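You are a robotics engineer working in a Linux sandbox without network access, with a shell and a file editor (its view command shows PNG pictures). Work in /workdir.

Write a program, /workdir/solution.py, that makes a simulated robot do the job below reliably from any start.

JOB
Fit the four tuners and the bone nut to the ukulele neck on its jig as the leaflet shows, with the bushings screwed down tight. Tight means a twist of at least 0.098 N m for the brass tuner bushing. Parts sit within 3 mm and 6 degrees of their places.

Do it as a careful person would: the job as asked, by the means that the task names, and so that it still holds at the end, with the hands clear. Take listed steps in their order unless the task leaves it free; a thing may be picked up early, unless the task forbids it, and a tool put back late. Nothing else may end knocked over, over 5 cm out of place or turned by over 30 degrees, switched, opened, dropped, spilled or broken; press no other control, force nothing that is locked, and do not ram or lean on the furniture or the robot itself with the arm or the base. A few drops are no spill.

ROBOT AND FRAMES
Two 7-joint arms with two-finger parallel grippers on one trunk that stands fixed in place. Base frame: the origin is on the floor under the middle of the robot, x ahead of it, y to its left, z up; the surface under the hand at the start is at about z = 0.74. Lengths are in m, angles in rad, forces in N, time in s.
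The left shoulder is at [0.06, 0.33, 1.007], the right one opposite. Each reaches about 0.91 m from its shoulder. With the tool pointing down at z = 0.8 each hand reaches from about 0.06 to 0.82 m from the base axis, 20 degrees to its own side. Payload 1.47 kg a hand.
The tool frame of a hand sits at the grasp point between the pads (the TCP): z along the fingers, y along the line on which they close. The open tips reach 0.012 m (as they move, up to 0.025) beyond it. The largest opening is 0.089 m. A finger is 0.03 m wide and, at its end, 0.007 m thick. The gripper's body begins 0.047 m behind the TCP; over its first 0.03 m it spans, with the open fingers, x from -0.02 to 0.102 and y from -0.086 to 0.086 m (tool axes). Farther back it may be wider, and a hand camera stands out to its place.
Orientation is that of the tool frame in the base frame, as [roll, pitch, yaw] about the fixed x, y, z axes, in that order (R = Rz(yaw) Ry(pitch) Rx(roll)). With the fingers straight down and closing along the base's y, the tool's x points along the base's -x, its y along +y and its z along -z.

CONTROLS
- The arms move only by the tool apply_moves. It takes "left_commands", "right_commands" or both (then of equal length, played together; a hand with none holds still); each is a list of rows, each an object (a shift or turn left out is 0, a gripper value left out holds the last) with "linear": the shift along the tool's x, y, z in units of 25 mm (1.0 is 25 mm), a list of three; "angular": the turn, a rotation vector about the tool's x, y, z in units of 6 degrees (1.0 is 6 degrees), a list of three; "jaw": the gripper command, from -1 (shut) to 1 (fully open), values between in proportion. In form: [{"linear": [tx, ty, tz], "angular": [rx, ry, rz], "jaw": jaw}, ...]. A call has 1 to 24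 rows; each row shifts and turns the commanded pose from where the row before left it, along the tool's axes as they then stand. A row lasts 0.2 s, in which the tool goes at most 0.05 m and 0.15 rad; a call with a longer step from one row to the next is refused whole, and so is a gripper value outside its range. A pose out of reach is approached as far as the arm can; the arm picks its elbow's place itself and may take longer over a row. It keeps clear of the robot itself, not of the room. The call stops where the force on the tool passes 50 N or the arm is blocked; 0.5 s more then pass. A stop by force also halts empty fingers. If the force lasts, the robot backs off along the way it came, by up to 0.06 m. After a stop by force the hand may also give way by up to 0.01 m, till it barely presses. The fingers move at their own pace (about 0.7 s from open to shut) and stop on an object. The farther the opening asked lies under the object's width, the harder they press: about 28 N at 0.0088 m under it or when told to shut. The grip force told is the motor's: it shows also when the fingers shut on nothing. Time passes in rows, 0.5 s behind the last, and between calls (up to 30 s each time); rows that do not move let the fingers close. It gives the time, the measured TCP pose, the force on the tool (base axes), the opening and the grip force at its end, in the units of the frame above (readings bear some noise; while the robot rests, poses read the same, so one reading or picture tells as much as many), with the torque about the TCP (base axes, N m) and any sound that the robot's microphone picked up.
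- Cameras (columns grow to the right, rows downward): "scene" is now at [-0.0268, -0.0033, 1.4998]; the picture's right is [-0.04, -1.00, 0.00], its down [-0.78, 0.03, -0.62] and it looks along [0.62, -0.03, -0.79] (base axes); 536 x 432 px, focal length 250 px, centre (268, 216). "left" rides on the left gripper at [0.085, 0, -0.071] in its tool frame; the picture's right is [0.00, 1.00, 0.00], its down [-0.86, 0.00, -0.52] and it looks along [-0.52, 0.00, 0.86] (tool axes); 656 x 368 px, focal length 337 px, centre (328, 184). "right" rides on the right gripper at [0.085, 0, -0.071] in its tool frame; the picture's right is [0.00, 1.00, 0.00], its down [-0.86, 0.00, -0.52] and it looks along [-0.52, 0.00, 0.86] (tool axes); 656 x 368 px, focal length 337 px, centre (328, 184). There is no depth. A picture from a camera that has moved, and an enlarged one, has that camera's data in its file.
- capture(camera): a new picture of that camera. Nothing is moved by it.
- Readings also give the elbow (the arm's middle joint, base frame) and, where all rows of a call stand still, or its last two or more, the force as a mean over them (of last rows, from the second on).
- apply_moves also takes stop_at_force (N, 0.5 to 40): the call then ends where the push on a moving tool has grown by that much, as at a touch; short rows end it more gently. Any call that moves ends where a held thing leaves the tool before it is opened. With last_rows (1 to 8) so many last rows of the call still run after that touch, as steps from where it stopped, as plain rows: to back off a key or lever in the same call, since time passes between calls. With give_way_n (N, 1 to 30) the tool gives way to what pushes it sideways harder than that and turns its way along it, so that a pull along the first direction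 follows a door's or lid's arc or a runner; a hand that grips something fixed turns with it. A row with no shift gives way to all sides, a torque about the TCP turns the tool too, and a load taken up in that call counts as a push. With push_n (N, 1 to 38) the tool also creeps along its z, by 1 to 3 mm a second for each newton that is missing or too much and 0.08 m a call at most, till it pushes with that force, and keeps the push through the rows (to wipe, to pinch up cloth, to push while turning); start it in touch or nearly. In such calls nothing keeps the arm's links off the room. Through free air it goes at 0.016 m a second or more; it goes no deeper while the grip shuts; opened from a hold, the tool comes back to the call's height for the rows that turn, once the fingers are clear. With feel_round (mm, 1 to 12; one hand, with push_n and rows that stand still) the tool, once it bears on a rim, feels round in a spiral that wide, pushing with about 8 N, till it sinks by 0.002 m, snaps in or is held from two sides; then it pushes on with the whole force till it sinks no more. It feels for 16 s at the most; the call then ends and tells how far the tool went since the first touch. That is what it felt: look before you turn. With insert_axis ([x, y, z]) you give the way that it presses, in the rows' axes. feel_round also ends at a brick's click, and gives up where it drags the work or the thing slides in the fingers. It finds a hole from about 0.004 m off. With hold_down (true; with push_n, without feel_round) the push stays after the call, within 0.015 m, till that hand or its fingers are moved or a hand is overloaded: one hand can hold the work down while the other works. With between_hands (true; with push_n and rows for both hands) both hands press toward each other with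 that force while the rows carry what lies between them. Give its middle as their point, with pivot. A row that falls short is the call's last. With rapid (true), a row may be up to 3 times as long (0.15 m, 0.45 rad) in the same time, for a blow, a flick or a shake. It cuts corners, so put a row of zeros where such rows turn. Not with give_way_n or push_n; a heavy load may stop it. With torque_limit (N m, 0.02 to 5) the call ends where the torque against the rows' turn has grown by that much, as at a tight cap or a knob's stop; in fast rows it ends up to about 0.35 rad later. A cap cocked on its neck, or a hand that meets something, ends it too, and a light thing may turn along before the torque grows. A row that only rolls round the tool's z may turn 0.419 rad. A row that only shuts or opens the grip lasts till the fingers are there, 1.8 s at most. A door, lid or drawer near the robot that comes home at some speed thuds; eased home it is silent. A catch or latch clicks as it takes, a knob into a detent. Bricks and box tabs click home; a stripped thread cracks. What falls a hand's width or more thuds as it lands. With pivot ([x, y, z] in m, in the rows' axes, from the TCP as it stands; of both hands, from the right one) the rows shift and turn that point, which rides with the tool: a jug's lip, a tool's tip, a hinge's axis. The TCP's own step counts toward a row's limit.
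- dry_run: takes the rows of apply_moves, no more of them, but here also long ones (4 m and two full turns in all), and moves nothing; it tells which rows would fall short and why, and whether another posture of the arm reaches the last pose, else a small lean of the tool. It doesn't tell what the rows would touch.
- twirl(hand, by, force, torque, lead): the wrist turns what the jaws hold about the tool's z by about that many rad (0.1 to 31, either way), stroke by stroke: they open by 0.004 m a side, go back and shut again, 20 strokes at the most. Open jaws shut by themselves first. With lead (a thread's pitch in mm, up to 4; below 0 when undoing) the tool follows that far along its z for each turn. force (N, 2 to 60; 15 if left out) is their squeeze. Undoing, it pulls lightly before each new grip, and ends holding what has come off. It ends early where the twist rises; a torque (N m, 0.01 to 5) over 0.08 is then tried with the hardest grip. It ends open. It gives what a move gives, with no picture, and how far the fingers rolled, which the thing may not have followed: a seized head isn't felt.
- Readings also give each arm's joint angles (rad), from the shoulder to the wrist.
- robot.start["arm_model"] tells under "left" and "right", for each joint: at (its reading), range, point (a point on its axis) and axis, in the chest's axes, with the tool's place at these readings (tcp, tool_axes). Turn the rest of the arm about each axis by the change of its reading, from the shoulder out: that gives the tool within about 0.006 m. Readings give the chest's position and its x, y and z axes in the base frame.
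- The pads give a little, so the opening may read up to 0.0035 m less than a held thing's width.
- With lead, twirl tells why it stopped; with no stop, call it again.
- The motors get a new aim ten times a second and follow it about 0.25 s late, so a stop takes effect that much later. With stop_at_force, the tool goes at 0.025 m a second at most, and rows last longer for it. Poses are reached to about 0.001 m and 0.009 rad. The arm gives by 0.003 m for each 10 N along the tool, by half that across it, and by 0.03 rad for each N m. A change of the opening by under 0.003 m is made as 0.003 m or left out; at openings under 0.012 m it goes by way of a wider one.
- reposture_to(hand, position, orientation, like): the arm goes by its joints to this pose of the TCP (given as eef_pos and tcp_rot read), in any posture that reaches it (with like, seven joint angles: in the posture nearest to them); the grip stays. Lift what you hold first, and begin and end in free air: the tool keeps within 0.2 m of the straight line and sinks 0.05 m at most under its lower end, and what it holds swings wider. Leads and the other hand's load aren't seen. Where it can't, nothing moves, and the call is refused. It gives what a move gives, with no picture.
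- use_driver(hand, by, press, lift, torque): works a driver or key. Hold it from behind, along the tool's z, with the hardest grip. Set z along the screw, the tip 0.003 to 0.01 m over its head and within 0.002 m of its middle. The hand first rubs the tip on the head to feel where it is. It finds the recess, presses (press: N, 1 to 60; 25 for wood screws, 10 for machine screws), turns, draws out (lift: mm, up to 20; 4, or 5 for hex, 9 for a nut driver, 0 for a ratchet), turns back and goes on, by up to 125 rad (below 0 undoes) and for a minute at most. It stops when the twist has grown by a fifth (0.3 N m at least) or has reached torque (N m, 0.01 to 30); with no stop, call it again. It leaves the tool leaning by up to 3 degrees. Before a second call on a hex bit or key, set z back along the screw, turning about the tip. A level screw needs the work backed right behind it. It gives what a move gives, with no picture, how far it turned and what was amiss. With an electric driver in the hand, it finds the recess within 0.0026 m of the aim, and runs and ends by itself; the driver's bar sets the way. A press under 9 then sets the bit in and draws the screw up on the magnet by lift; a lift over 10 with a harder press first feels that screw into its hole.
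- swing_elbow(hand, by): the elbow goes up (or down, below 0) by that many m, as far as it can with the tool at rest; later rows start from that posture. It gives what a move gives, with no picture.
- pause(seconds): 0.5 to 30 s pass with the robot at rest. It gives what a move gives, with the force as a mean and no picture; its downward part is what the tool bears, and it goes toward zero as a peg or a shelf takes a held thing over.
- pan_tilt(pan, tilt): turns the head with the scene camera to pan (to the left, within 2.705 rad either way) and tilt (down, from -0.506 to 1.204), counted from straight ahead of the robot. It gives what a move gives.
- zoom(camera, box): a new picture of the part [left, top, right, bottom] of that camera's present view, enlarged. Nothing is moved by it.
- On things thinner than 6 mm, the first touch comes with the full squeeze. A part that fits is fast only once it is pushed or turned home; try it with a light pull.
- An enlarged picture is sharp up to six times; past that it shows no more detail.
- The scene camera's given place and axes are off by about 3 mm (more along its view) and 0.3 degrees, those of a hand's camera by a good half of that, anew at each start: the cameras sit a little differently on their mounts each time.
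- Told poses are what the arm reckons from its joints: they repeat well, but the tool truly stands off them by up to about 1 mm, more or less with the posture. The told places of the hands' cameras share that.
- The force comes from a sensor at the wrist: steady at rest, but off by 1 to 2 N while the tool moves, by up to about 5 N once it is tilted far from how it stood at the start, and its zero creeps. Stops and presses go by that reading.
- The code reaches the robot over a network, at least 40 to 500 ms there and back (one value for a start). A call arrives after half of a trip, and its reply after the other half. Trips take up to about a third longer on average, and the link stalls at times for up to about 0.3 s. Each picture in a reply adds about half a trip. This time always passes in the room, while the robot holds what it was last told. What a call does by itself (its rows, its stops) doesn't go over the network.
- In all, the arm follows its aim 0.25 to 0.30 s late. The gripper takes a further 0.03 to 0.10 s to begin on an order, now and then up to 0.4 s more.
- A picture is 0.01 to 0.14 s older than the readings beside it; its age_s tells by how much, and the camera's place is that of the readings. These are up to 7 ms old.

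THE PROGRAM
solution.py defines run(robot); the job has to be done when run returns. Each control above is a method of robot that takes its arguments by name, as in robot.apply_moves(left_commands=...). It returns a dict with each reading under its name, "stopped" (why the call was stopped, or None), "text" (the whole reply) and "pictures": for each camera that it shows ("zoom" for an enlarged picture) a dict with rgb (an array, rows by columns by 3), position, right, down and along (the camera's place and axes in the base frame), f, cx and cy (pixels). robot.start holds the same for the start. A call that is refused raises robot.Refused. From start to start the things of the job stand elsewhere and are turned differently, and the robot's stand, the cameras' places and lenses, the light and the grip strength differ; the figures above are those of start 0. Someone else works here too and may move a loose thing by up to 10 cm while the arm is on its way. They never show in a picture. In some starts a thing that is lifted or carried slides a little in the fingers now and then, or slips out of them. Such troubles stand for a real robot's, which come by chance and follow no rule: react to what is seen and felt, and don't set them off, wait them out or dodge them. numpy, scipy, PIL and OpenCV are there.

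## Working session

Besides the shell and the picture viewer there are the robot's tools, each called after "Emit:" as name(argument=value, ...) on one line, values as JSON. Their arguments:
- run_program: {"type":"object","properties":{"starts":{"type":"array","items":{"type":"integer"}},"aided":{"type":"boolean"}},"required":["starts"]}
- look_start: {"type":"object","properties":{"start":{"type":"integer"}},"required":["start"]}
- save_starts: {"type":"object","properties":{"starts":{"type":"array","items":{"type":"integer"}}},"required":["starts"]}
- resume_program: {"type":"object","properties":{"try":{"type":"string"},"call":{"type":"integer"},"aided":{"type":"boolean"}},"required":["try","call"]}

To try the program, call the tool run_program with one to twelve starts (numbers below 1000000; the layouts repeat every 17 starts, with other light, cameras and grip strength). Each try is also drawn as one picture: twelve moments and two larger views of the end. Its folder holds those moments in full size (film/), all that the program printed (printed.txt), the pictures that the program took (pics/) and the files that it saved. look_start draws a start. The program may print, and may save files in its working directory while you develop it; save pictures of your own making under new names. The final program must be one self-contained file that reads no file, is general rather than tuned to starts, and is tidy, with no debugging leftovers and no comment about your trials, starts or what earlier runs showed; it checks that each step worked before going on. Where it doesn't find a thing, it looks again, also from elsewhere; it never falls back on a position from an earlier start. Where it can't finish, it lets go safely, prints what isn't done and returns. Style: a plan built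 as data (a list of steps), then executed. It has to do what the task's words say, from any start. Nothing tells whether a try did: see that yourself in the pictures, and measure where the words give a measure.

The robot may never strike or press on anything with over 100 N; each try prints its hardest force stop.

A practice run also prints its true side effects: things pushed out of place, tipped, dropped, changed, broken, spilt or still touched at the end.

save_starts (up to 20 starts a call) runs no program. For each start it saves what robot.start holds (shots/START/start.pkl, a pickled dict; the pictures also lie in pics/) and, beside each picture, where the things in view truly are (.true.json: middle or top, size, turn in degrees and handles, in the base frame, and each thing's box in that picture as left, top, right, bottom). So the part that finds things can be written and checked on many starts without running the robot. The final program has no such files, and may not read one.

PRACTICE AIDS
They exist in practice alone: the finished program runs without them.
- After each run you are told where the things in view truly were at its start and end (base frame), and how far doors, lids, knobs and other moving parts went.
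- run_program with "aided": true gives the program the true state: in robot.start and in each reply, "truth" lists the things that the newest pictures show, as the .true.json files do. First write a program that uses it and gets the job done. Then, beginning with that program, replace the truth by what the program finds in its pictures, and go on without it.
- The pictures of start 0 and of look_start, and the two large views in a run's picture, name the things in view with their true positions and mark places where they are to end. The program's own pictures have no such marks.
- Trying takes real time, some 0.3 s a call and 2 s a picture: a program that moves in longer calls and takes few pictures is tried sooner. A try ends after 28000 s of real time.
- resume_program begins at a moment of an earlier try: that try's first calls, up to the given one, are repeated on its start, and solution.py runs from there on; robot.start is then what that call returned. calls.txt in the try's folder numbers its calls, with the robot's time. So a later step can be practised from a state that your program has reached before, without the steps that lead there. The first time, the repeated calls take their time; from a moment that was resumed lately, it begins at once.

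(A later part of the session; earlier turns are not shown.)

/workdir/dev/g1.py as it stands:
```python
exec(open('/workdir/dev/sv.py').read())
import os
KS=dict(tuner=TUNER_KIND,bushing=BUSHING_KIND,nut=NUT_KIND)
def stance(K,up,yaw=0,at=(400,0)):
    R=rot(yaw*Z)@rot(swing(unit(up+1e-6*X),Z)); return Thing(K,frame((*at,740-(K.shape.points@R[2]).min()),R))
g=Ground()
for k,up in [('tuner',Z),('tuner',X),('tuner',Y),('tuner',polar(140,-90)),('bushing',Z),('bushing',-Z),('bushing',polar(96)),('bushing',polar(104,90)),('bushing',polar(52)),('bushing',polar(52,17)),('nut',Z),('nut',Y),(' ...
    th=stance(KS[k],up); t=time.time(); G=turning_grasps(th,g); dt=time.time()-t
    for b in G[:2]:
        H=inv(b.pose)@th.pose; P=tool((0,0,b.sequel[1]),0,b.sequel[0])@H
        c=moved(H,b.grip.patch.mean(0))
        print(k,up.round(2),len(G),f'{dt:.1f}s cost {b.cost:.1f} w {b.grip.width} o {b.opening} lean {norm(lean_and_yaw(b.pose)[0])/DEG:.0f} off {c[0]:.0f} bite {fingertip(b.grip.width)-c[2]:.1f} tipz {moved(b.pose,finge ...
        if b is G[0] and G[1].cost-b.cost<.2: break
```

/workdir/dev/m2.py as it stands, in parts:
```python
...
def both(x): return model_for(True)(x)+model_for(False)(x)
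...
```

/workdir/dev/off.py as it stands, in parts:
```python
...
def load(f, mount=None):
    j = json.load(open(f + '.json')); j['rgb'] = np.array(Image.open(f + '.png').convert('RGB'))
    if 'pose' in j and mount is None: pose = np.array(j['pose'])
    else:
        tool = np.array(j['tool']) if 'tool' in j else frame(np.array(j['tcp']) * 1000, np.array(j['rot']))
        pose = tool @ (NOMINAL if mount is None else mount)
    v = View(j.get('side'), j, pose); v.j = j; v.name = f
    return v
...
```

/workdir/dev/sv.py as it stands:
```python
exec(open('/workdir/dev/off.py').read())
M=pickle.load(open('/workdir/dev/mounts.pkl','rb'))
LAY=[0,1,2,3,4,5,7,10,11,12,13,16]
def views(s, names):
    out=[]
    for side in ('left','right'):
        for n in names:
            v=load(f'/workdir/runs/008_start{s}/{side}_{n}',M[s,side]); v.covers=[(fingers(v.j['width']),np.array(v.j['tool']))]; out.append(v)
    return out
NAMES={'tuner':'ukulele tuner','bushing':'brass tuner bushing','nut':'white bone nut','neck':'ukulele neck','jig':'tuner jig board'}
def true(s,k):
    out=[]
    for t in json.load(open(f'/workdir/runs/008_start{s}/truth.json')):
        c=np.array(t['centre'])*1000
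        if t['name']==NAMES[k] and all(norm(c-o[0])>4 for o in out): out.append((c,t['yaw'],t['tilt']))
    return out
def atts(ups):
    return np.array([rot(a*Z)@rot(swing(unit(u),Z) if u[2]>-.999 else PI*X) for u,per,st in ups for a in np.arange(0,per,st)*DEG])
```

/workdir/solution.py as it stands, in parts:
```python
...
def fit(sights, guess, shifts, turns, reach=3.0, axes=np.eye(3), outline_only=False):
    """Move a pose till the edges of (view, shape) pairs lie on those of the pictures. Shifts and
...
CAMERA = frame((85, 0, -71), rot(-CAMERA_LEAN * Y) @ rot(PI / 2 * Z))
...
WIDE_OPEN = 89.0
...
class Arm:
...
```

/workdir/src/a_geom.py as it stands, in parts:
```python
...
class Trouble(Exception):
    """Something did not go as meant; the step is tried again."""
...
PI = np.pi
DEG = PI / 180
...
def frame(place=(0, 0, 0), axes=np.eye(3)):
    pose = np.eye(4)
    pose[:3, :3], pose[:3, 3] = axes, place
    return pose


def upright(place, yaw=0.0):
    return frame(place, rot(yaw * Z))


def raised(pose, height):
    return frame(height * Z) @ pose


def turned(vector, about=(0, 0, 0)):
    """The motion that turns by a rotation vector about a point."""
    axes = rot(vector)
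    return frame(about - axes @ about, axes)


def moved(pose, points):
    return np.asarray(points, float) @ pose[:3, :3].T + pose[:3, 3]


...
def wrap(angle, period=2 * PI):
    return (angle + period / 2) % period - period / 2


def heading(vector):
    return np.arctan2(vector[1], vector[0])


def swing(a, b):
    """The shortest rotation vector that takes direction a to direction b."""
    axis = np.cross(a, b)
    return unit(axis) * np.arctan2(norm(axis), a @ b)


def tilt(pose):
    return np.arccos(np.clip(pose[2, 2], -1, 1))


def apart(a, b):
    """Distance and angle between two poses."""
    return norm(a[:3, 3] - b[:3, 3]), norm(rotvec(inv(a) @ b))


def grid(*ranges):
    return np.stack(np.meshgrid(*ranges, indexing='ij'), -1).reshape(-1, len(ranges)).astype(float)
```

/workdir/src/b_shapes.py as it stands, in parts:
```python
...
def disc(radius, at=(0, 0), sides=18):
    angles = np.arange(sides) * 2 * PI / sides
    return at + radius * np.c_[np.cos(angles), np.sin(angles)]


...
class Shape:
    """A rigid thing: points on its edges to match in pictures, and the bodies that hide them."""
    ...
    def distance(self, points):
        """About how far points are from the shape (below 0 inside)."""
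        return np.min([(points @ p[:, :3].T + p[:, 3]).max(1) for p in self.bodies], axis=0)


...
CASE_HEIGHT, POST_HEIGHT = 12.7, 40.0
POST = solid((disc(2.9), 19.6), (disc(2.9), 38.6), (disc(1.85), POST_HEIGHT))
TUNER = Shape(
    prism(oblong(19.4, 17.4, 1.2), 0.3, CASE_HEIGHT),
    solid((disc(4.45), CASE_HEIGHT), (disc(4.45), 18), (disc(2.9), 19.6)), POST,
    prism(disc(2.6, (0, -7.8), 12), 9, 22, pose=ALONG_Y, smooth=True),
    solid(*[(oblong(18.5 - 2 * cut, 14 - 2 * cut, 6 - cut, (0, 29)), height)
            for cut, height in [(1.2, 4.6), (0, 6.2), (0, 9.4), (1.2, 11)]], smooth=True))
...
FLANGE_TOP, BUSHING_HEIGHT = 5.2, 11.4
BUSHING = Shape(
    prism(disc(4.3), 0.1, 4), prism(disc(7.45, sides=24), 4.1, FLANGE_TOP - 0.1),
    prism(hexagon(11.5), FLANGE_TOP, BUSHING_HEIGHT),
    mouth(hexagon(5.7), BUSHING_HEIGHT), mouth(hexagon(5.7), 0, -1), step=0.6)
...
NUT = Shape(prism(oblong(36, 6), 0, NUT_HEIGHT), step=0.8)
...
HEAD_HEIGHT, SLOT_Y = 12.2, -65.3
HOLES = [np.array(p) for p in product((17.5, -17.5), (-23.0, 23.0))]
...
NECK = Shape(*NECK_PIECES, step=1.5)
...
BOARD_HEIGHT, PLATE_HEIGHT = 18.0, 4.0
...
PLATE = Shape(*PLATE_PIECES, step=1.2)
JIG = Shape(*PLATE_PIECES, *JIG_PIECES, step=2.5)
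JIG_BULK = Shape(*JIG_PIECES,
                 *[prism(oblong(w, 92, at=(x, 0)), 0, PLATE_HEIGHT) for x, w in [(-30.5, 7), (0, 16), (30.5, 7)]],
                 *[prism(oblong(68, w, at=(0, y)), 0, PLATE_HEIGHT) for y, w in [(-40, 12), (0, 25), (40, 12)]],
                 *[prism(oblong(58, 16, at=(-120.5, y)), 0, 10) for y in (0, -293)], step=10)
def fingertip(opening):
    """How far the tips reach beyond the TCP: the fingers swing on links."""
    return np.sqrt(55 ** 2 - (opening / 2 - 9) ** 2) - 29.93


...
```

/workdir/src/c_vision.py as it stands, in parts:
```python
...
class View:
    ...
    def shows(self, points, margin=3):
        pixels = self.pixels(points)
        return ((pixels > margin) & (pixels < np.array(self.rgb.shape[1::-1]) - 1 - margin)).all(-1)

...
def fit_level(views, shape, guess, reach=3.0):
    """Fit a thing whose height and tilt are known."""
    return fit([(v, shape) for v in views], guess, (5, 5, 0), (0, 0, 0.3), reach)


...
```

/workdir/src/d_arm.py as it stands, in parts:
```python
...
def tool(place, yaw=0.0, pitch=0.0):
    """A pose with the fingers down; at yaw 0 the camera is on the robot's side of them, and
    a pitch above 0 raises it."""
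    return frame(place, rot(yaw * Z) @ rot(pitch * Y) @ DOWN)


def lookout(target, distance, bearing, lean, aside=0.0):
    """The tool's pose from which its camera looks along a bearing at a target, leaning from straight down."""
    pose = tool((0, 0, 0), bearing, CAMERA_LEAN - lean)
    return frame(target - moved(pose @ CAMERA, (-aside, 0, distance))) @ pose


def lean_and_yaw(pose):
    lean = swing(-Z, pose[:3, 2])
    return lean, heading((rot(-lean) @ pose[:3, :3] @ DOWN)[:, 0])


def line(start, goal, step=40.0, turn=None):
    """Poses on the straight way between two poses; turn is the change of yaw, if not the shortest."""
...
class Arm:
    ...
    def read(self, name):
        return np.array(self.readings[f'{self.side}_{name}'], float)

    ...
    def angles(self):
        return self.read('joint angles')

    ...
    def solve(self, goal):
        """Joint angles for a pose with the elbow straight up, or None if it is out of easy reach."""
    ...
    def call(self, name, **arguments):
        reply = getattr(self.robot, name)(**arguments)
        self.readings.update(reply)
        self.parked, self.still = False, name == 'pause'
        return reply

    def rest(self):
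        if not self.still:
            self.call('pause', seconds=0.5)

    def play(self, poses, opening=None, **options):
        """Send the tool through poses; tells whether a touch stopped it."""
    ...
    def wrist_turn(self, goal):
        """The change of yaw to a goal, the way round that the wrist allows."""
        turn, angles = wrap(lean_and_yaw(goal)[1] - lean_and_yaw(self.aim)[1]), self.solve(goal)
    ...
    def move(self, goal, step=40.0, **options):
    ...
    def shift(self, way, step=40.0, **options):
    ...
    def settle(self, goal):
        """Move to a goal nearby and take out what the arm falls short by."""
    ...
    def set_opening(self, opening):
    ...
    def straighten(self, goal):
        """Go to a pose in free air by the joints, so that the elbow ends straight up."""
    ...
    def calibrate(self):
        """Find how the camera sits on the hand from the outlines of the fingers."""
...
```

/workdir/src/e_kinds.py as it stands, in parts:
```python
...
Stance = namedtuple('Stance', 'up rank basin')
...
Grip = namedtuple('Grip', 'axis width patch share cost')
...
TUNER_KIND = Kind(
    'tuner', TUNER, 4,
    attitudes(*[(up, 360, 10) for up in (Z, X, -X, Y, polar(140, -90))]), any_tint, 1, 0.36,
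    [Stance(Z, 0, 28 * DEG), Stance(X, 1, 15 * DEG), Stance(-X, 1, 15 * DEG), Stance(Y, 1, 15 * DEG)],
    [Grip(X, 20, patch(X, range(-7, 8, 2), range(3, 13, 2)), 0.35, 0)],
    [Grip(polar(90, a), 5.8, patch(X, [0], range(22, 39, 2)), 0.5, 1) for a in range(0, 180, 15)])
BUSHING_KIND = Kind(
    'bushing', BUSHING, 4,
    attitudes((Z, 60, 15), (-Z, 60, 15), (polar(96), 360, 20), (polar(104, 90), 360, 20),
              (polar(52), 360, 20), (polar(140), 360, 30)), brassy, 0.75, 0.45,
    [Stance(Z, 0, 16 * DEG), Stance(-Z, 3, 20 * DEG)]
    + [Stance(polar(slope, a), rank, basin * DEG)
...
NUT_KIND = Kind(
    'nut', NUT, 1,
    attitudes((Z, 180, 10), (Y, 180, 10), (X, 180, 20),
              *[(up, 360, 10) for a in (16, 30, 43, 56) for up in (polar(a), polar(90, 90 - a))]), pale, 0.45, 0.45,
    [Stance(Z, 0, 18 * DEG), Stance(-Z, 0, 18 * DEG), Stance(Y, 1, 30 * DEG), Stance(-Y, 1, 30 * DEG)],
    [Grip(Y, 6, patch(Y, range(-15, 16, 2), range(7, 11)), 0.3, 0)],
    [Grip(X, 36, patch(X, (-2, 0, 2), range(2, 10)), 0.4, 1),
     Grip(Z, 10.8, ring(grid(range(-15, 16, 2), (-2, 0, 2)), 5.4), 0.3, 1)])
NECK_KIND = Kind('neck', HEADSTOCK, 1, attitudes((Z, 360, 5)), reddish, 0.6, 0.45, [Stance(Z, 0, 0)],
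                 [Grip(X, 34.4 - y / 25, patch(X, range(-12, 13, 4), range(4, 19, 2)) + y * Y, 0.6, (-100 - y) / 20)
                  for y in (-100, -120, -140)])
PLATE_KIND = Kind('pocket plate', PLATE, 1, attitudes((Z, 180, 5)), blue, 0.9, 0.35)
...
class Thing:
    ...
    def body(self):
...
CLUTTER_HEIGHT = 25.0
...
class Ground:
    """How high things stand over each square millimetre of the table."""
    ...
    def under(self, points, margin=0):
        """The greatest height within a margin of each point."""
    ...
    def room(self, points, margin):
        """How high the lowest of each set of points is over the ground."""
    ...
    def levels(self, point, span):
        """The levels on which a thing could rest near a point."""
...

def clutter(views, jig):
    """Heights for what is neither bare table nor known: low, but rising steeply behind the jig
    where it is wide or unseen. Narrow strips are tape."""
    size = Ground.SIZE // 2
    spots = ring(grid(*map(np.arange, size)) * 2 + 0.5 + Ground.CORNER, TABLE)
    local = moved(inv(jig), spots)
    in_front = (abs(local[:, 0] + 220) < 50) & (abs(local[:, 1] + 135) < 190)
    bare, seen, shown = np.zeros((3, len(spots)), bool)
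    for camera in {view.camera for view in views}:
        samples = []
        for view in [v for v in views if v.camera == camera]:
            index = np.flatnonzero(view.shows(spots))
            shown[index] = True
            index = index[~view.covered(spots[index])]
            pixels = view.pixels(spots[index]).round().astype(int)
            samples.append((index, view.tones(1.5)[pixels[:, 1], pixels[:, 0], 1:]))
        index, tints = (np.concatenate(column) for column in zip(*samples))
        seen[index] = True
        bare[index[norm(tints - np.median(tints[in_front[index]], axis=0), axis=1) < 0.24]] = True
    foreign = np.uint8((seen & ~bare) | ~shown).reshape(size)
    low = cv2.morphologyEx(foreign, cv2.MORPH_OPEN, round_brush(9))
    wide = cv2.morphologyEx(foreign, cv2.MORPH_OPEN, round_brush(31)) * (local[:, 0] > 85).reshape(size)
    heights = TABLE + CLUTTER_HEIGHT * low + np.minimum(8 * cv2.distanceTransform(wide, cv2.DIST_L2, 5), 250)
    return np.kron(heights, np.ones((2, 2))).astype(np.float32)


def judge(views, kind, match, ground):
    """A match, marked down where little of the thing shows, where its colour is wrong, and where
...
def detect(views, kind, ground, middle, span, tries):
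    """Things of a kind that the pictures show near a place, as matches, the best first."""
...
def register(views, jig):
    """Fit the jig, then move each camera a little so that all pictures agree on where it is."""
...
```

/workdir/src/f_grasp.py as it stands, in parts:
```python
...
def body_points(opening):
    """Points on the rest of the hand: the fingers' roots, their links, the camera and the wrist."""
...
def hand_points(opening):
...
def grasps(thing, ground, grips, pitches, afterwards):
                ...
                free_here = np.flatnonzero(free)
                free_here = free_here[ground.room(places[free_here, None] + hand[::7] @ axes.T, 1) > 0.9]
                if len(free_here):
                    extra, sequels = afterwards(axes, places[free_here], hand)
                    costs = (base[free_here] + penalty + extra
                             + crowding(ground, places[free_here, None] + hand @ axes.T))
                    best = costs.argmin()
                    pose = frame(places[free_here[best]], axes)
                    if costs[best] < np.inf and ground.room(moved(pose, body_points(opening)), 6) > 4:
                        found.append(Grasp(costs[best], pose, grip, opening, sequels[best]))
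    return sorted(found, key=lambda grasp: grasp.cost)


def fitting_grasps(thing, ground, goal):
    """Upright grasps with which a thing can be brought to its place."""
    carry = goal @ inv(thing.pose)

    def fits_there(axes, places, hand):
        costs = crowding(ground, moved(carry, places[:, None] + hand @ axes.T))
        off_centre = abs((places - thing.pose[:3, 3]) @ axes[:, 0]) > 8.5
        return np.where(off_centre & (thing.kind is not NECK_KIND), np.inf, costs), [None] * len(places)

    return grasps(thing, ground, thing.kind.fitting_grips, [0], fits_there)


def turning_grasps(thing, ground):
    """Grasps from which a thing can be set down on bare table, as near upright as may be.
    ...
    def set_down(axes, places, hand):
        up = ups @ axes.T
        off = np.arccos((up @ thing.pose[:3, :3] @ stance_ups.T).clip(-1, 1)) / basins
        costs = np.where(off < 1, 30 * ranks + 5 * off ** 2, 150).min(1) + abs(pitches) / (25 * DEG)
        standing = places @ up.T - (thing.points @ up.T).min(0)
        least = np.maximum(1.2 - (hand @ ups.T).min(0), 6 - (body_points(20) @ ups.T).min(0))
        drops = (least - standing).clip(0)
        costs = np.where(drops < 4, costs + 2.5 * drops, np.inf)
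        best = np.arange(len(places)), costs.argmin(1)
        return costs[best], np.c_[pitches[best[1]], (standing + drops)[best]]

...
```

```bash
cd /workdir; python3 - <<'E'
p='src/f_grasp.py'; s=open(p).read()
s=s.replace("costs = np.where(off < 1, 30 * ranks + 5 * off ** 2, 150).min(1) + abs(pitches) / (25 * DEG)",
"costs = np.where(off < 1, 30 * ranks + 5 * off ** 2, 120 + 5 * off[:, :1]).min(1) + abs(pitches) / (25 * DEG)")
s=s.replace("""                    if costs[best] < np.inf and ground.room(moved(pose, body_points(opening)), 6) > 4:
""","""                    way_in = np.vstack([hand[::3] - back * Z for back in (6, 12, 20)])
                    if (costs[best] < np.inf and ground.room(moved(pose, body_points(opening)), 6) > 4
                            and ground.room(moved(pose, way_in), 1) > 0.9):
""")
s=s.replace("""        off_centre = abs((places - thing.pose[:3, 3]) @ axes[:, 0]) > 8.5
        return np.where(off_centre & (thing.kind is not NECK_KIND), np.inf, costs), [None] * len(places)
""","""        to_origin = (thing.pose[:3, 3] - places) @ axes[:, 0]
        suits = to_origin > 0 if thing.kind is NECK_KIND else abs(to_origin) < 8.5
        return np.where(suits, costs, np.inf), [None] * len(places)
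""")
s=s.replace('''"""Upright grasps with which a thing can be brought to its place."""''','''"""Upright grasps with which a thing can be brought to its place: near the middle of the pads,
    or for the neck with the camera over the headstock."""''')
open(p,'w').write(s)
p='src/e_kinds.py'; s=open(p).read()
s=s.replace("[Stance(Z, 0, 16 * DEG), Stance(-Z, 3, 20 * DEG)]","[Stance(Z, 0, 24 * DEG), Stance(-Z, 3, 20 * DEG)]")
s=s.replace("[Stance(Z, 0, 18 * DEG), Stance(-Z, 0, 18 * DEG),","[Stance(Z, 0, 22 * DEG), Stance(-Z, 0, 22 * DEG),")
s=s.replace("Grip(X, 36, patch(X, (-2, 0, 2), range(2, 10)), 0.4, 1)","Grip(X, 36, patch(X, (-2, 0, 2), range(2, 10)), 0.3, 1)")
s=s.replace('''def clutter(views, jig):
    """Heights for what is neither bare table nor known: low, but rising steeply behind the jig
    where it is wide or unseen. Narrow strips are tape."""''','''def clutter(views, middle):
    """Heights for what is neither bare table nor known, round the jig's middle: low, but rising
    steeply behind the jig where it is wide or unseen. Narrow strips are tape."""''')
s=s.replace("""    local = moved(inv(jig), spots)
    in_front = (abs(local[:, 0] + 220) < 50) & (abs(local[:, 1] + 135) < 190)""","""    local = spots - middle
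    in_front = (abs(local[:, 0] + 180) < 50) & (abs(local[:, 1]) < 190)""")
s=s.replace("(local[:, 0] > 85)","(local[:, 0] > 125)")
s+='''

def at_rest(views, kind, pose, ground):
    """Fit a thing anew as it must lie: on a level, and quite upright if it is nearly so."""
    middle = kind.shape.middle
    if kind is NUT_KIND and tilt(pose) > PI / 2:
        pose = pose @ turned(PI * X, middle)
    if tilt(pose) < 10 * DEG:
        pose = turned(swing(pose[:3, 2], Z), moved(pose, middle)) @ pose
    points = moved(pose, kind.shape.points)
    gaps = ground.levels(moved(pose, middle), kind.shape.radius) - points[:, 2].min()
    gap = min(gaps, key=abs)
    if abs(gap) < 2.5:
        pose = raised(pose, gap)
    return fit([(v, kind.shape) for v in views], pose, (2, 2, 0), (0, 0, 0.1), 1.5, pivot=middle).pose
'''
open(p,'w').write(s)
E
cat > src/g_bench.py <<'E'


# ---------------------------------------------------------------- finding and moving things

BOARD = TABLE + BOARD_HEIGHT
TRAVEL_LEVEL = TABLE + 75
PARTS = [TUNER_KIND, BUSHING_KIND, NUT_KIND]

# A thing in a hand: its pose in the tool frame, the grip, and the tool's pose when it was taken.
Load = namedtuple('Load', 'thing held grip origin')


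def level_hold(goal, held):
    """The tool's pose, with the fingers straight down, that brings a held thing to a goal."""
    pose = tool((0, 0, 0), lean_and_yaw(goal @ inv(held))[1])
    return frame((goal - pose @ held)[:3, 3]) @ pose


def backed(pose, distance):
    return pose @ frame(-distance * Z)


class Bench:
    """The two arms, and what is known of the things on the table."""

    def __init__(self, robot):
        readings = dict(robot.start)
        self.arms = [Arm(robot, side, readings) for side in ('left', 'right')]
        self.jig = self.clutter = None
        self.things = []
        self.calibrated = self.surveyed = False

    @property
    def middle(self):
        return moved(self.jig, (-40, -135, 0))

    def of_kind(self, kind):
        return [thing for thing in self.things if thing.kind is kind]

    def bodies(self, *without):
        held = [arm.load.thing for arm in self.arms if arm.load]
        jig = [] if self.jig is None else [(JIG_BULK, self.jig)]
        return jig + [thing.body for thing in self.things if thing not in (*without, *held)]

    def ground(self, *without):
        """What a hand has to keep clear of."""
        return Ground(self.bodies(*without), self.clutter)

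    def footing(self, *without):
        """What a thing may rest on or lie behind; low clutter might be the thing itself."""
        tall = np.where(self.clutter > TABLE + CLUTTER_HEIGHT + 1, self.clutter, np.float32(TABLE))
        return Ground(self.bodies(*without), tall)

    def move_jig(self, pose):
        for thing in self.things:
            if thing.fixed:
                thing.pose = pose @ inv(self.jig) @ thing.pose
        self.jig = pose

    def lose(self, thing, why):
        self.things.remove(thing)
        self.surveyed = False
        raise Trouble(f'the {thing.kind.name} {why}')

    # -- ways through the air

    def travel(self, arm, goal, opening=None):
        """Go up, across and down to a pose, with the other arm out of the way."""
        for other in self.arms:
            if other is not arm:
                self.park(other)
        self.fly(arm, goal, opening)

    def fly(self, arm, goal, opening=None):
        bulk = hand_points(max(arm.opening, opening or 0))
        if arm.load:
            bulk = np.vstack([bulk, moved(arm.load.held, arm.load.thing.body[0].points)])

        def high(pose):
            return raised(pose, max(0, TRAVEL_LEVEL - moved(pose, bulk)[:, 2].min()))

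        ground, start, end, turn = self.ground(), high(arm.aim), high(goal), arm.wrist_turn(goal)
        hub = np.array([450, 100 * arm.sign, max(start[2, 3], end[2, 3], 900)])
        first, second = frame(hub, start[:3, :3]), frame(hub, end[:3, :3])
        routes = [line(start, end, turn=turn), line(start, first) + line(first, second, turn=turn) + line(second, end)]
        routes = [[high(pose) for pose in route] for route in routes]
        route = max(routes, key=lambda route: min(5, *(ground.room(moved(pose, bulk), 6) for pose in route)))
        if opening and start[2, 3] > arm.aim[2, 3] + 5:
            arm.move(start, 25)
        rise = line(arm.aim, start, 25) if start[2, 3] > arm.aim[2, 3] + 1 else []
        descent = line(end, goal, 20) if end[2, 3] > goal[2, 3] else []
        arm.play(rise + route + descent, opening)
        if np.greater(apart(arm.pose, goal), (8, 0.1)).any():
            arm.aim = arm.pose
            raise Trouble(f'the {arm.side} arm fell short of a pose')

    def park(self, arm):
        if not arm.parked:
            home = tool((330, 430 * arm.sign, 1020), arm.sign * PI / 2)
            self.fly(arm, home, WIDE_OPEN)
            arm.straighten(home)
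            arm.parked = True

    # -- looking

    def set_up(self):
        """Bring both arms into a known posture and calibrate their cameras against the table."""
        for arm in self.arms:
            arm.straighten(tool((420, 200 * arm.sign, 1080), 0.1 * arm.sign))
        for arm in self.arms:
            for x, y in [(340, 170), (380, 120), (420, 220)]:
                arm.move(tool((x, y * arm.sign, 960), 0, 0.45))
                if arm.calibrate():
                    break
            arm.play(line(arm.aim, tool((420, 200 * arm.sign, 1080), 0.1 * arm.sign)), WIDE_OPEN)
        self.calibrated = True

    def find_jig(self):
        flat = Ground(heights=np.full(Ground.SIZE, BOARD, np.float32))
        for x, y, z in [(420, 200, 1080), (500, 150, 1060), (460, 300, 1100)]:
            views = []
            for arm in self.arms:
                self.fly(arm, tool((x, y * arm.sign, z), 0.1 * arm.sign), WIDE_OPEN)
                views.append(arm.look(moved(arm.pose, 300 * Z), 1000))
            plates = detect(views, PLATE_KIND, flat, np.array([600, 50, BOARD]), np.array([300, 450]), 8)
            jigs = [fit_level(views, JIG, upright((*m.pose[:2, 3], BOARD), heading(m.pose[:3, 0]) + half), 5)
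                    for m in plates[:3] for half in (0, PI)]
            if jigs and (best := max(jigs, key=lambda m: m.score)).score > 0.52:
                return self.move_jig(best.pose)
        raise Trouble('the jig was not found')

    def scan(self, aside, ahead):
        """Pictures of the table round the jig, from in front and from behind, by both hands."""
        views = []
        for arm in sorted(self.arms, key=lambda arm: arm.parked):
            for x, bearing in [(ahead - 140, 0.1 * arm.sign), (ahead + 110, PI)]:
                pose = lookout((*self.middle[:2] + (x, aside * arm.sign), 1115), 0, bearing, 0.26)
                if arm.solve(pose) is not None:
                    self.travel(arm, pose, WIDE_OPEN)
                    views += [arm.look(moved(pose @ arm.mount, (0, y, 300)), 139) for y in (-98, 0, 98)]
        return views

    def survey(self):
        """Find the jig and all that is loose; for what is missing, look from more places."""
        spurned = []
        for aside, ahead in [(135, 0), (70, -50), (300, -30), (200, 40)]:
            if self.jig is None:
                self.find_jig()
            views = self.scan(aside, ahead)
            match = register(views, self.jig)
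            if match.score < 0.4:
                self.find_jig()
                match = register(views, self.jig)
            self.move_jig(match.pose)
            self.recognise(views, spurned)
            if all(len(self.of_kind(kind)) == kind.total for kind in [NECK_KIND, *PARTS]):
                break
        self.surveyed = True

    def recognise(self, views, spurned):
        """Keep the things that still lie where they did, and search the pictures for the others."""
        own_covers = [view.covers for view in views]

        def uncover(*without):
            for view, own in zip(views, own_covers):
                view.covers = own + self.bodies(*without)

        for thing in [t for t in self.things if not t.fixed]:
            uncover(thing)
            near = [view for view in views if view.shows(thing.middle, 10)]
            match = fit_level(near, thing.kind.shape, thing.pose, 2) if near else None
            if match and (match.score < 0.8 * thing.kind.least_score or apart(match.pose, thing.pose)[0] > 2.5):
                self.things.remove(thing)
        for kind in [NECK_KIND, *PARTS]:
            uncover()
            if self.clutter is None:
                self.clutter = clutter(views, self.middle)
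            if len(self.of_kind(kind)) < kind.total:
                tries = 8 if kind is NECK_KIND else 80
                self.confirm(kind, detect(views, kind, self.footing(), self.middle, np.array([300, 450]), tries), spurned)

    def confirm(self, kind, matches, spurned):
        """Look closely at the likeliest matches till enough things of a kind are known."""
        looks = kind.total + 3
        for match in matches:
            middle = moved(match.pose, kind.shape.middle)
            taken = any(t.kind.shape.distance(moved(inv(t.pose), [middle]))[0] < 3 or norm(t.middle - middle) < 9
                        for t in self.things if t.kind is not NECK_KIND)
            if len(self.of_kind(kind)) == kind.total or not looks or match.score < 0.6 * kind.least_score:
                return
            if not taken and not any(k is kind and norm(spot - middle) < 8 for k, spot in spurned):
                looks -= 1
                thing = Thing(kind, match.pose)
                if self.examine(thing):
                    self.things.append(thing)
                else:
                    spurned.append((kind, middle))

    def look(self, arm, point, width, *without):
        """A picture round a point in which the known things, but for some, count as in the way."""
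        view = arm.look(point, width)
        view.covers += self.bodies(*without)
        return view

    def close_views(self, point, width, *without):
        """Two pictures of a spot from near by, from where nothing hides it."""
        ground, hand, options = self.ground(*without), hand_points(WIDE_OPEN), []
        footing = self.footing(*without)
        rays = np.linspace(0.04, 0.4, 20)[:, None]
        for arm, turn, lean in product(self.arms, np.arange(8) * PI / 4 + 0.25, (0.3, 0.6)):
            bearing = heading(point - arm.shoulder) + arm.sign * turn
            poses = [lookout(point, 140 + width, bearing, lean, aside) for aside in (-40, 40)]
            bulk = np.vstack([moved(pose, hand) for pose in poses])
            if ground.room(bulk, 6) > 8 and bulk[:, 2].min() > TABLE + 62:
                sights = np.vstack([point + rays * ((pose @ CAMERA)[:3, 3] - point) - 5 * Z for pose in poses])
                hidden = np.mean(sights[:, 2] < footing.under(sights, 3))
                effort = 2 * arm.parked + abs(wrap(bearing - lean_and_yaw(arm.aim)[1])) / 4
                options.append((60 * hidden + 8 * lean + effort, arm, poses))
        for _, arm, poses in sorted(options, key=lambda option: option[0]):
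            if all(arm.solve(pose) is not None for pose in poses):
                self.travel(arm, poses[0], WIDE_OPEN)
                views = [self.look(arm, point, width, *without)]
                arm.move(poses[1])
                return views + [self.look(arm, point, width, *without)]
        return []

    def examine(self, thing):
        """Look closely at where a thing is thought to be; tells whether it was found there."""
        kind, shape = thing.kind, thing.kind.shape
        views = self.close_views(thing.middle, min(2 * shape.radius + 30, 140), thing)
        if not views:
            return False
        footing = self.footing(thing)
        guess = fit([(v, shape) for v in views], thing.pose, (3, 3, 2), (0.1, 0.1, 0.3), pivot=shape.middle)
        matches = [judge(views, kind, guess, footing)]
        if kind is not NECK_KIND:
            matches += detect(views, kind, footing, thing.middle, 16, 14)
        best = max(matches, key=lambda m: m.score)
        thing.pose = at_rest(views, kind, best.pose, footing)
        return best.score > kind.least_score

    # -- taking and setting down

    def take(self, arm, thing, grasp):
        """See that a thing is still there, grip it and lift it."""
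        kind, held = thing.kind, inv(grasp.pose) @ thing.pose
        self.travel(arm, backed(grasp.pose, 60), min(grasp.opening + 40, WIDE_OPEN))
        view = self.look(arm, moved(thing.pose, kind.shape.middle), 2.6 * kind.shape.radius, thing)
        match = fit([(view, thing.body[0])], thing.pose, (2, 2, 0), (0, 0, 0.08), 2.5, pivot=kind.shape.middle)
        if match.score < 0.8 * kind.least_score or np.greater(apart(match.pose, thing.pose), (3, 0.15)).any():
            if self.examine(thing):
                raise Trouble(f'the {kind.name} lies otherwise than was thought')
            self.lose(thing, 'is no longer where it was')
        thing.pose = match.pose
        goal = thing.pose @ inv(held)
        clear = 4 + goal[2, 3] * 0 + min(30, max(8, fingertip(grasp.opening) - moved(held, kind.shape.points)[:, 2].min()))
        arm.play(line(arm.aim, backed(goal, 50)) + [backed(goal, 50)] * 2, grasp.opening)
        arm.settle(backed(goal, clear))
        arm.shift(clear * goal[:3, 2], 4, stop_at_force=6)
        arm.rest()
        if (goal - arm.pose)[:3, 3] @ goal[:3, 2] > 2:
            arm.move(backed(arm.aim, 40))
            self.lose(thing, 'could not be reached by the fingers')
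        arm.set_opening(0)
        if not -3.6 < arm.opening - grasp.grip.width < 2.5:
            arm.set_opening(grasp.opening)
            arm.move(backed(arm.aim, 40))
            self.lose(thing, 'was not gripped as meant')
        arm.load = Load(thing, inv(arm.pose) @ thing.pose, grasp.grip, arm.pose)
        arm.shift(25 * Z, 8)

    def release(self, arm, gap):
        """Open the fingers a little and draw them back."""
        load, arm.load = arm.load, None
        load.thing.pose = arm.pose @ load.held
        arm.set_opening(load.grip.width + 2 * gap)
        arm.move(backed(arm.aim, 45), 12)

    def set_down(self, arm, pose):
        self.travel(arm, raised(pose, 10))
        arm.shift(-16 * Z, 2, stop_at_force=3)
        arm.load.thing.fixed = False
        self.release(arm, 7)

    def free_place(self, arm, thing, held, pitch, height):
        """A pose of the tool for setting a thing down on the bare table in front of the jig, or None."""
        ground, hand = self.ground(thing), body_points(40)
        patch = np.vstack([disc(radius) for radius in (5, 18, 31, 44)])
        spots = self.middle[:2] + grid((-175, -205, -235), range(-190, 191, 20))
        spots = spots[ground.under(spots[:, None] + patch, 6).max(1) < TABLE + 1]
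        handy = moved(self.jig, (-230, -90, 0))[:2]
        for spot in sorted(spots, key=lambda spot: norm(spot - handy)):
            outward = heading(spot - arm.shoulder[:2])
            for yaw in outward + arm.sign * np.array([4, 3, 5, 2, 6, 1, 7]) * PI / 4:
                pose = tool((0, 0, TABLE + height), yaw, pitch)
                pose[:2, 3] = spot - moved(pose @ held, thing.kind.shape.middle)[:2]
                if (ground.room(moved(pose, hand), 6) > 4
                        and all(arm.solve(p) is not None for p in (pose, raised(backed(pose, 45), 60)))):
                    return pose
        return None

    def carry_aside(self, thing):
        """Take a thing to the table in front of the jig and set it down as near upright as may be."""
        for grasp in turning_grasps(thing, self.ground(thing)):
            for arm in self.reaching(grasp.pose):
                place = self.free_place(arm, thing, inv(grasp.pose) @ thing.pose, *grasp.sequel)
                if place is not None:
                    self.take(arm, thing, grasp)
                    self.set_down(arm, place)
                    if not self.examine(thing):
                        self.lose(thing, 'did not stay where it was set down')
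                    return
        raise Trouble(f'no hand can get at the {thing.kind.name}')

    def reaching(self, *poses):
        """The arms that can go straight in to each of the poses, the one at work first."""
        return [arm for arm in sorted(self.arms, key=lambda arm: arm.parked)
                if all(arm.solve(backed(pose, back)) is not None for pose in poses for back in (0, 60))]

    def fetch(self, thing, goals):
        """Take a thing upright in a hand that can bring it to one of the goals, moving or turning it
        over first if need be. Gives that arm and goal."""
        for _ in range(6):
            if tilt(thing.pose) < 2 * DEG:
                ground = self.ground(thing)
                options = [(grasp, goal) for goal in goals for grasp in fitting_grasps(thing, ground, goal)]
                for grasp, goal in sorted(options, key=lambda option: option[0].cost):
                    there = goal @ inv(thing.pose) @ grasp.pose
                    if ground.room(moved(there, body_points(grasp.opening)), 3) > -2:
                        for arm in self.reaching(grasp.pose, there):
                            self.take(arm, thing, grasp)
                            return arm, goal
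            if thing.kind is NECK_KIND:
                break
            self.carry_aside(thing)
        raise Trouble(f'the {thing.kind.name} could not be taken upright')

    def recover(self):
        """After trouble: set down what is held, and draw the hands back."""
        for arm in self.arms:
            if arm.load:
                thing, held, _, place = arm.load
                if thing.kind is not NECK_KIND:
                    lean = heading((-arm.aim[2, 2], arm.aim[2, 0]))
                    height = -moved(tool((0, 0, 0), 0, lean) @ held, thing.kind.shape.points)[:, 2].min()
                    free = self.free_place(arm, thing, held, lean, height)
                    place = place if free is None else free
                self.set_down(arm, place)
                if not self.examine(thing):
                    self.lose(thing, 'did not stay where it was set down')
E
python3 - <<'E'
p='/workdir/src/g_bench.py'; s=open(p).read()
s=s.replace("clear = 4 + goal[2, 3] * 0 + min(30, max(8, fingertip(grasp.opening) - moved(held, kind.shape.points)[:, 2].min()))",
"clear = 4 + np.clip(fingertip(grasp.opening) - moved(held, kind.shape.points)[:, 2].min(), 8, 40)")
s=s.replace("""        for thing in self.things:
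            if thing.fixed:""","""        for thing in self.things:
            if thing.fixed:""")
open(p,'w').write(s)
E
cat > src/h_job.py <<'E'


# ---------------------------------------------------------------- the steps of the job

NECK_SEAT = 12.4
THREAD_START, BUSHING_SEAT = 13.0, HEAD_HEIGHT - 4
LEAD, TWIST = 0.8, 0.2
POST_TOP = Shape(POST, step=0.5, keep=lambda points: points[:, 2] > 26)
NUDGES = [(0, 0), (0.9, 0), (-0.9, 0), (0, 0.8), (0, -0.8)]


def is_at(pose, seat, period=2 * PI):
    """Whether a thing stands well within the allowed 3 mm and 6 degrees of its seat."""
    error = inv(seat) @ pose
    return norm(error[:3, 3]) < 2.2 and max(tilt(error), abs(wrap(heading(error[:3, 0]), period))) < 5 * DEG


class Job(Bench):
    def __init__(self, robot):
        super().__init__(robot)
        self.checked = False

    @property
    def neck(self):
        return self.of_kind(NECK_KIND)[0]

    def tuner_seat(self, hole):
        return self.jig @ upright((*hole, 0), -np.sign(hole[0]) * PI / 2)

    def nut_seats(self):
        return [self.neck.pose @ upright((0, SLOT_Y, HEAD_HEIGHT), half) for half in (0, PI)]

    def tuner_in(self, hole):
        return next((t for t in self.of_kind(TUNER_KIND) if t.fixed and self.over(t, hole)
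                     or is_at(t.pose, self.tuner_seat(hole))), None)

    def bushing_on(self, hole):
        return next((t for t in self.of_kind(BUSHING_KIND) if t.fixed and self.over(t, hole)), None)

    def over(self, thing, hole):
        return norm(moved(inv(self.jig), thing.pose[:3, 3])[:2] - hole) < 8

    def loose(self, kind):
        seated = [self.tuner_in(hole) for hole in HOLES]
        return [thing for thing in self.of_kind(kind) if not thing.fixed and thing not in seated]

    def next_loose(self, kind):
        """The loose thing of a kind that is easiest to take: upright, and near the pocket plate."""
        if not self.loose(kind):
            self.surveyed = False
            raise Trouble(f'no loose {kind.name} was found')
        return min(self.loose(kind), key=lambda t: norm(t.middle - self.jig[:3, 3]) + 1000 * (tilt(t.pose) > 0.1))

    def aim_at(self, arm, goal, hover, point, width):
        """Hold the load over its goal and look at both. Sees that it still sits right in the fingers,
        and gives the picture."""
        thing, held = arm.load[:2]
        self.travel(arm, raised(level_hold(goal, held), hover))
        view = arm.look(point, width)
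        match = fit([(view, thing.body[0])], arm.pose @ held, (2, 1, 0.1), (0.03, 0.03, 0.05), 2, arm.pose[:3, :3])
        slid, swung = apart(match.pose, arm.pose @ held)
        if match.score < 0.7 * thing.kind.least_score or slid > 2.5 or tilt(match.pose) > 2 * DEG + 0.8 / thing.kind.shape.radius:
            raise Trouble(f'the {thing.kind.name} sits askew in the fingers')
        arm.load = arm.load._replace(held=inv(arm.pose) @ match.pose)
        view.covers.append((thing.body[0], match.pose))
        return view

    def lower(self, arm, goal, drop, force):
        """Lower the load from over its goal till it bears; gives how far it stays over the goal."""
        arm.settle(raised(level_hold(goal, arm.load.held), drop))
        arm.shift(-(drop + 3) * Z, 2, stop_at_force=force)
        arm.rest()
        return (arm.pose @ arm.load.held - goal)[2, 3]

    def insert(self, arm, goal, drop, force, slack):
        """Lower the load to its goal; where it lands on a rim, try again a little to the side."""
        for nudge in NUDGES:
            if self.lower(arm, frame(arm.aim[:3, :2] @ nudge) @ goal, drop, force) < slack:
                return
            arm.shift(2 * Z)
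        raise Trouble(f'the {arm.load.thing.kind.name} would not go in')

    def refit_jig(self, view, shape, pose):
        """Correct the jig's place by a picture of a shape that is fixed to it."""
        match = fit([(view, shape)], pose, (2, 2, 0), (0, 0, 0.03), 2.5)
        if match.score < 0.35:
            self.surveyed = False
            raise Trouble('the jig is not where it was')
        self.move_jig(match.pose @ inv(pose) @ self.jig)

    # -- clearing the jig

    def in_the_way(self):
        """Loose parts on or beside the pocket plate, and small ones where the neck will lie."""
        def blocks(thing):
            x, y = moved(inv(self.jig), thing.points)[:, :2].T
            on_bed = (abs(x) < 42) & (y > -335) & (y < 0) & (thing.kind is not TUNER_KIND)
            return (on_bed | (abs(x) < 62) & (abs(y) < 60)).any()

        return [] if self.has_neck() else [thing for kind in PARTS for thing in self.loose(kind) if blocks(thing)]

    def is_clear(self):
        return not self.in_the_way()

    def clear_jig(self):
        for _ in self.in_the_way():
            self.carry_aside(max(self.in_the_way(), key=lambda thing: thing.points[:, 2].max()))

    # -- tuners

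    def fit_tuner(self, hole):
        tuner = self.next_loose(TUNER_KIND)
        arm, goal = self.fetch(tuner, [self.tuner_seat(hole)])
        view = self.aim_at(arm, goal, 14, moved(self.jig, (*hole / 2, 12)), 130)
        view.covers += self.bodies()[1:]
        self.refit_jig(view, PLATE, self.jig)
        self.insert(arm, self.tuner_seat(hole), 7, 3, 2)
        self.release(arm, 4)
        view = self.look(arm, tuner.middle, 80, tuner)
        match = fit_level([view], TUNER, self.tuner_seat(hole), 2)
        tuner.pose = match.pose
        if (match.score < TUNER_KIND.least_score or not self.tuner_in(hole)) and not self.examine(tuner):
            self.lose(tuner, 'did not stay in its pocket')

    # -- neck

    def has_neck(self):
        return any(neck.fixed for neck in self.of_kind(NECK_KIND))

    def lay_neck(self):
        neck, tuners = self.next_loose(NECK_KIND), [self.tuner_in(hole) for hole in HOLES]
        views = self.close_views(moved(self.jig, 15 * Z), 130, *tuners)
        for tuner in tuners:
            match = fit_level(views, TUNER, tuner.pose, 2)
            if match.score < 0.8 * TUNER_KIND.least_score:
                self.lose(tuner, 'is no longer in its pocket')
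        seat = raised(self.jig, NECK_SEAT)
        if not is_at(neck.pose, seat):
            arm, _ = self.fetch(neck, [seat])
            self.aim_at(arm, seat, POST_HEIGHT - NECK_SEAT + 12, moved(seat, (0, -50, 50)), 200)
            self.insert(arm, seat, POST_HEIGHT - NECK_SEAT + 6, 5, 2.5)
            self.release(arm, 5)
        for tuner in tuners:
            tuner.fixed = True
        views = self.close_views(moved(seat, (0, -15, HEAD_HEIGHT)), 140, neck)
        match = fit([(v, NECK) for v in views], seat, (2, 2, 2), (0.03, 0.03, 0.03), 2)
        if match.score < NECK_KIND.least_score or not is_at(match.pose, seat):
            for tuner in tuners:
                tuner.fixed = False
            self.lose(neck, 'does not lie flat over the posts')
        neck.pose, neck.fixed = fit_level(views, NECK, seat, 2).pose, True

    # -- bushings

    def start_bushing(self, hole):
        bushing = self.next_loose(BUSHING_KIND)
        drop = POST_HEIGHT - NECK_SEAT - THREAD_START + 3
        goals = [self.neck.pose @ upright((*hole, THREAD_START), turn) for turn in np.arange(4) * PI / 6]
        arm, goal = self.fetch(bushing, goals)
        view = self.aim_at(arm, goal, drop + 12, goal[:3, 3] + 18 * Z, 70)
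        tuner = self.tuner_in(hole)
        view.covers += self.bodies(tuner)
        post = fit([(view, POST_TOP)], frame((*goal[:2, 3], self.jig[2, 3])), (1.2, 1.2, 0), (0, 0, 0), 2.5)
        if post.score < 0.3:
            self.surveyed = False
            raise Trouble('the post is not where it was')
        goal[:2, 3] = tuner.pose[:2, 3] = post.pose[:2, 3]
        bushing.pose, bushing.fixed = goal, True
        self.insert(arm, goal, drop, 4, 4)
        self.release(arm, 4)

    def is_tight(self, hole):
        return bool(self.bushing_on(hole)) and self.bushing_on(hole).tight

    def gauge(self, bushing, views):
        """Find how a bushing is turned and how high it stands on its post; gives that height over
        the neck's underside."""
        guesses = [upright((*bushing.pose[:2, 3], self.neck.pose[2, 3] + height), yaw * DEG)
                   for height in (BUSHING_SEAT, 10.5, THREAD_START) for yaw in (0, 20, 40)]
        match = max((fit([(v, BUSHING) for v in views], guess, (1, 1, 2), (0, 0, 0.3), 2) for guess in guesses),
                    key=lambda m: m.score)
        if match.score < BUSHING_KIND.least_score:
            self.lose(bushing, 'is not on its post')
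        bushing.pose = match.pose
        return (match.pose - self.neck.pose)[2, 3]

    def tighten(self, hole):
        bushing = self.bushing_on(hole)
        height = self.gauge(bushing, self.close_views(bushing.middle, 50, bushing))
        ground, hand = self.ground(), body_points(20)
        post = np.r_[bushing.pose[:2, 3], self.neck.pose[2, 3] + FLANGE_TOP + 1 + fingertip(12)]
        options = [(abs(angles[6]), arm, yaw) for arm in self.arms
                   for yaw in heading(bushing.pose[:3, 0]) + np.arange(6) * PI / 3
                   if (angles := arm.solve(tool(post + height * Z, yaw))) is not None
                   and all(ground.room(moved(tool(post + 8 * Z, yaw + a), hand), 6) > 2 for a in (-1.6, -0.8, 0, 0.8, 1.6))]
        if not options:
            raise Trouble('no hand can turn the bushing')
        _, arm, yaw = min(options, key=lambda option: option[0] + option[1].parked)
        self.travel(arm, tool(post + 35 * Z, yaw), 20)
        stops = 0
        for _ in range(10):
            arm.settle(tool(post + height * Z, lean_and_yaw(arm.aim)[1]))
            turn = float(np.clip(2 * PI * (height - BUSHING_SEAT) / LEAD, 8, 13))
            lead = LEAD if height > BUSHING_SEAT + 0.5 else 0.1
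            reply = arm.call('twirl', hand=arm.side, by=turn, lead=lead, torque=TWIST)
            arm.aim = arm.pose
            height = max(BUSHING_SEAT, height - lead * turn / (2 * PI))
            stops = stops + 1 if 'torque' in (reply['stopped'] or '') else 0
            if stops == 2:
                break
        arm.shift(40 * Z, 12)
        height = self.gauge(bushing, self.close_views(bushing.middle, 50, bushing))
        bushing.tight = stops == 2 and height < BUSHING_SEAT + 1.5

    # -- nut

    def has_nut(self):
        return any(nut.fixed for nut in self.of_kind(NUT_KIND))

    def fit_nut(self):
        nut = self.next_loose(NUT_KIND)
        arm, goal = self.fetch(nut, self.nut_seats())
        view = self.aim_at(arm, goal, 16, goal[:3, 3] + 10 * Z, 90)
        view.covers += self.bodies(self.neck)[1:]
        self.refit_jig(view, NECK, self.neck.pose)
        goal = min(self.nut_seats(), key=lambda seat: apart(seat, goal)[1])
        to_ridge, offset = self.neck.pose[:3, 1], 0.3
        for _ in range(8):
            height = self.lower(arm, frame(offset * to_ridge) @ goal, 9, 4)
            if height < 2.2:
                break
            offset += 0.6 if height > 5.1 else -0.6
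            arm.shift(2 * Z)
        else:
            raise Trouble('the nut would not go in')
        arm.shift(-4 * Z, 1, stop_at_force=10)
        self.release(arm, 4)
        nut.fixed = self.sits(nut)
        if not nut.fixed and not self.examine(nut):
            self.lose(nut, 'did not stay in its slot')

    def sits(self, nut):
        """Whether the nut stands in its slot, measured against the neck in the same pictures."""
        views = self.close_views(moved(self.nut_seats()[0], NUT.middle), 80, nut, self.neck)
        self.neck.pose, neck = fit_level(views, NECK, self.neck.pose, 2).pose, self.neck
        for view in views:
            view.covers.append(neck.body)
        seat = self.nut_seats()[0]
        match = fit([(v, NUT) for v in views], seat, (2, 1, 2), (0.1, 0.1, 0.05), 2, seat[:3, :3])
        nut.pose = match.pose
        return match.score > NUT_KIND.least_score and is_at(match.pose, seat)

    # -- the end

    def look_over(self):
        self.checked = True

    def hands_clear(self):
        for arm in self.arms:
            self.park(arm)


Step = namedtuple('Step', 'name action is_done arguments', defaults=[()])
NUMBERED = list(enumerate(HOLES, 1))
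PLAN = [
    Step('set up the hand cameras', Job.set_up, lambda job: job.calibrated),
    Step('find the jig and the parts', Job.survey, lambda job: job.surveyed),
    Step("clear the neck's place on the jig", Job.clear_jig, Job.is_clear),
    *[Step(f'stand tuner {n} in its pocket', Job.fit_tuner, Job.tuner_in, (hole,)) for n, hole in NUMBERED],
    Step('lay the neck over the posts', Job.lay_neck, Job.has_neck),
    *[step for n, hole in NUMBERED for step in (
        Step(f'put bushing {n} on its post', Job.start_bushing, Job.bushing_on, (hole,)),
        Step(f'screw bushing {n} tight', Job.tighten, Job.is_tight, (hole,)))],
    Step('stand the nut in its slot', Job.fit_nut, Job.has_nut),
    Step('look the work over', Job.look_over, lambda job: job.checked),
]
TRIES = 6


def attempt(robot, name, action, *arguments):
    """Run an action; tells whether it went without trouble."""
    try:
        action(*arguments)
        return True
    except (Trouble, robot.Refused) as trouble:
        print(f'{name}: {trouble}')
        return False


def run(robot):
    job, tries = Job(robot), Counter()

    def open_steps():
        return (step for step in PLAN if job.jig is None and step.arguments or not step.is_done(job, *step.arguments))

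    while (step := next(open_steps(), None)) and tries[step.name] < (4 * TRIES if step.action is Job.survey else TRIES):
        tries[step.name] += 1
        if not attempt(robot, step.name, step.action, job, *step.arguments):
            attempt(robot, 'let go', job.recover)
    attempt(robot, 'draw the hands back', job.hands_clear)
    undone = [step.name for step in open_steps()]
    print('Not done: ' + '; '.join(undone) if undone else 'Done: tuners, neck, bushings and nut are fitted.')
E
python3 dev/g1.py | grep -v "^tuner \[0. 0. 1" | cut -c1-130
```

```text
tuner [1. 0. 0.] 592 1.3s cost 6.6 w 5.8 o 14 lean 10 off -6 bite 4.0 tipz 2.3 -> pitch 70 tilt 10 drop -0.0
tuner [0. 1. 0.] 428 1.2s cost 6.9 w 5.8 o 14 lean 5 off -6 bite 4.0 tipz 2.8 -> pitch 70 tilt 15 drop 0.0
tuner [0. 1. 0.] 428 1.2s cost 7.2 w 5.8 o 14 lean 10 off -6 bite 3.3 tipz 2.1 -> pitch 70 tilt 10 drop 0.0
tuner [ 0.   -0.64 -0.77] 96 1.3s cost 132.7 w 20 o 28 lean 20 off -0 bite 10.8 tipz 12.1 -> pitch 70 tilt 50 drop -0.0
tuner [ 0.   -0.64 -0.77] 96 1.3s cost 134.0 w 20 o 28 lean 10 off -0 bite 10.8 tipz 13.8 -> pitch 70 tilt 60 drop -0.0
bushing [0. 0. 1.] 1256 1.5s cost 2.2 w 12 o 20 lean 0 off -0 bite 2.5 tipz 5.9 -> pitch 0 tilt 0 drop -0.0
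bushing [-0. -0. -1.] 1296 2.6s cost 67.0 w 15 o 23 lean 0 off -10 bite 4.0 tipz 2.8 -> pitch 70 tilt 110 drop 0.0
bushing [ 0.99  0.   -0.1 ] 804 1.7s cost 11.1 w 15 o 23 lean 5 off -12 bite 3.3 tipz 2.1 -> pitch 70 tilt 21 drop 0.0
bushing [ 0.99  0.   -0.1 ] 804 1.7s cost 15.1 w 15 o 20 lean 5 off -12 bite 3.3 tipz 2.1 -> pitch 70 tilt 21 drop 0.0
bushing [ 0.    0.97 -0.24] 758 1.1s cost 35.3 w 15 o 23 lean 0 off -12 bite 4.7 tipz 2.6 -> pitch 55 tilt 49 drop -0.0
bushing [ 0.    0.97 -0.24] 758 1.1s cost 35.7 w 15 o 23 lean 5 off -12 bite 4.7 tipz 2.6 -> pitch 60 tilt 49 drop 0.0
bushing [0.79 0.   0.62] 716 1.2s cost 5.7 w 15 o 23 lean 0 off -12 bite 4.0 tipz 2.1 -> pitch 45 tilt 7 drop 0.0
bushing [0.79 0.   0.62] 716 1.2s cost 6.0 w 12 o 20 lean 50 off -8 bite 2.5 tipz 2.6 -> pitch 0 tilt 2 drop 0.0
bushing [0.75 0.23 0.62] 730 1.2s cost 6.6 w 15 o 23 lean 2 off -12 bite 3.2 tipz 2.1 -> pitch 50 tilt 2 drop -0.0
bushing [0.75 0.23 0.62] 730 1.2s cost 7.0 w 15 o 23 lean 6 off -12 bite 3.2 tipz 2.2 -> pitch 55 tilt 2 drop -0.0
nut [0. 0. 1.] 72 0.3s cost 0.8 w 6 o 14 lean 0 off 0 bite 5.5 tipz 2.7 -> pitch 0 tilt 0 drop -0.0
nut [0. 1. 0.] 36 0.2s cost 14.2 w 36 o 44 lean 0 off -10 bite 1.7 tipz 1.2 -> pitch 70 tilt 20 drop -0.0
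nut [1. 0. 0.] 244 0.9s cost 6.8 w 6 o 14 lean 10 off -8 bite 11.5 tipz 2.9 -> pitch 70 tilt 10 drop -0.0
nut [1. 0. 0.] 244 0.9s cost 7.3 w 6 o 14 lean 20 off -8 bite 7.0 tipz 4.1 -> pitch 65 tilt 5 drop 0.0
nut [0.82 0.   0.57] 72 0.6s cost 3.5 w 6 o 14 lean 50 off -0 bite 5.5 tipz 5.4 -> pitch -5 tilt 0 drop -0.0
nut [0.82 0.   0.57] 72 0.6s cost 3.8 w 6 o 14 lean 35 off -0 bite 7.7 tipz 5.5 -> pitch -10 tilt 10 drop 0.0
nut [0.64 0.77 0.  ] 72 0.3s cost 35.1 w 10.8 o 19 lean 20 off -0 bite 7.0 tipz 2.9 -> pitch 0 tilt 90 drop 0.0
```

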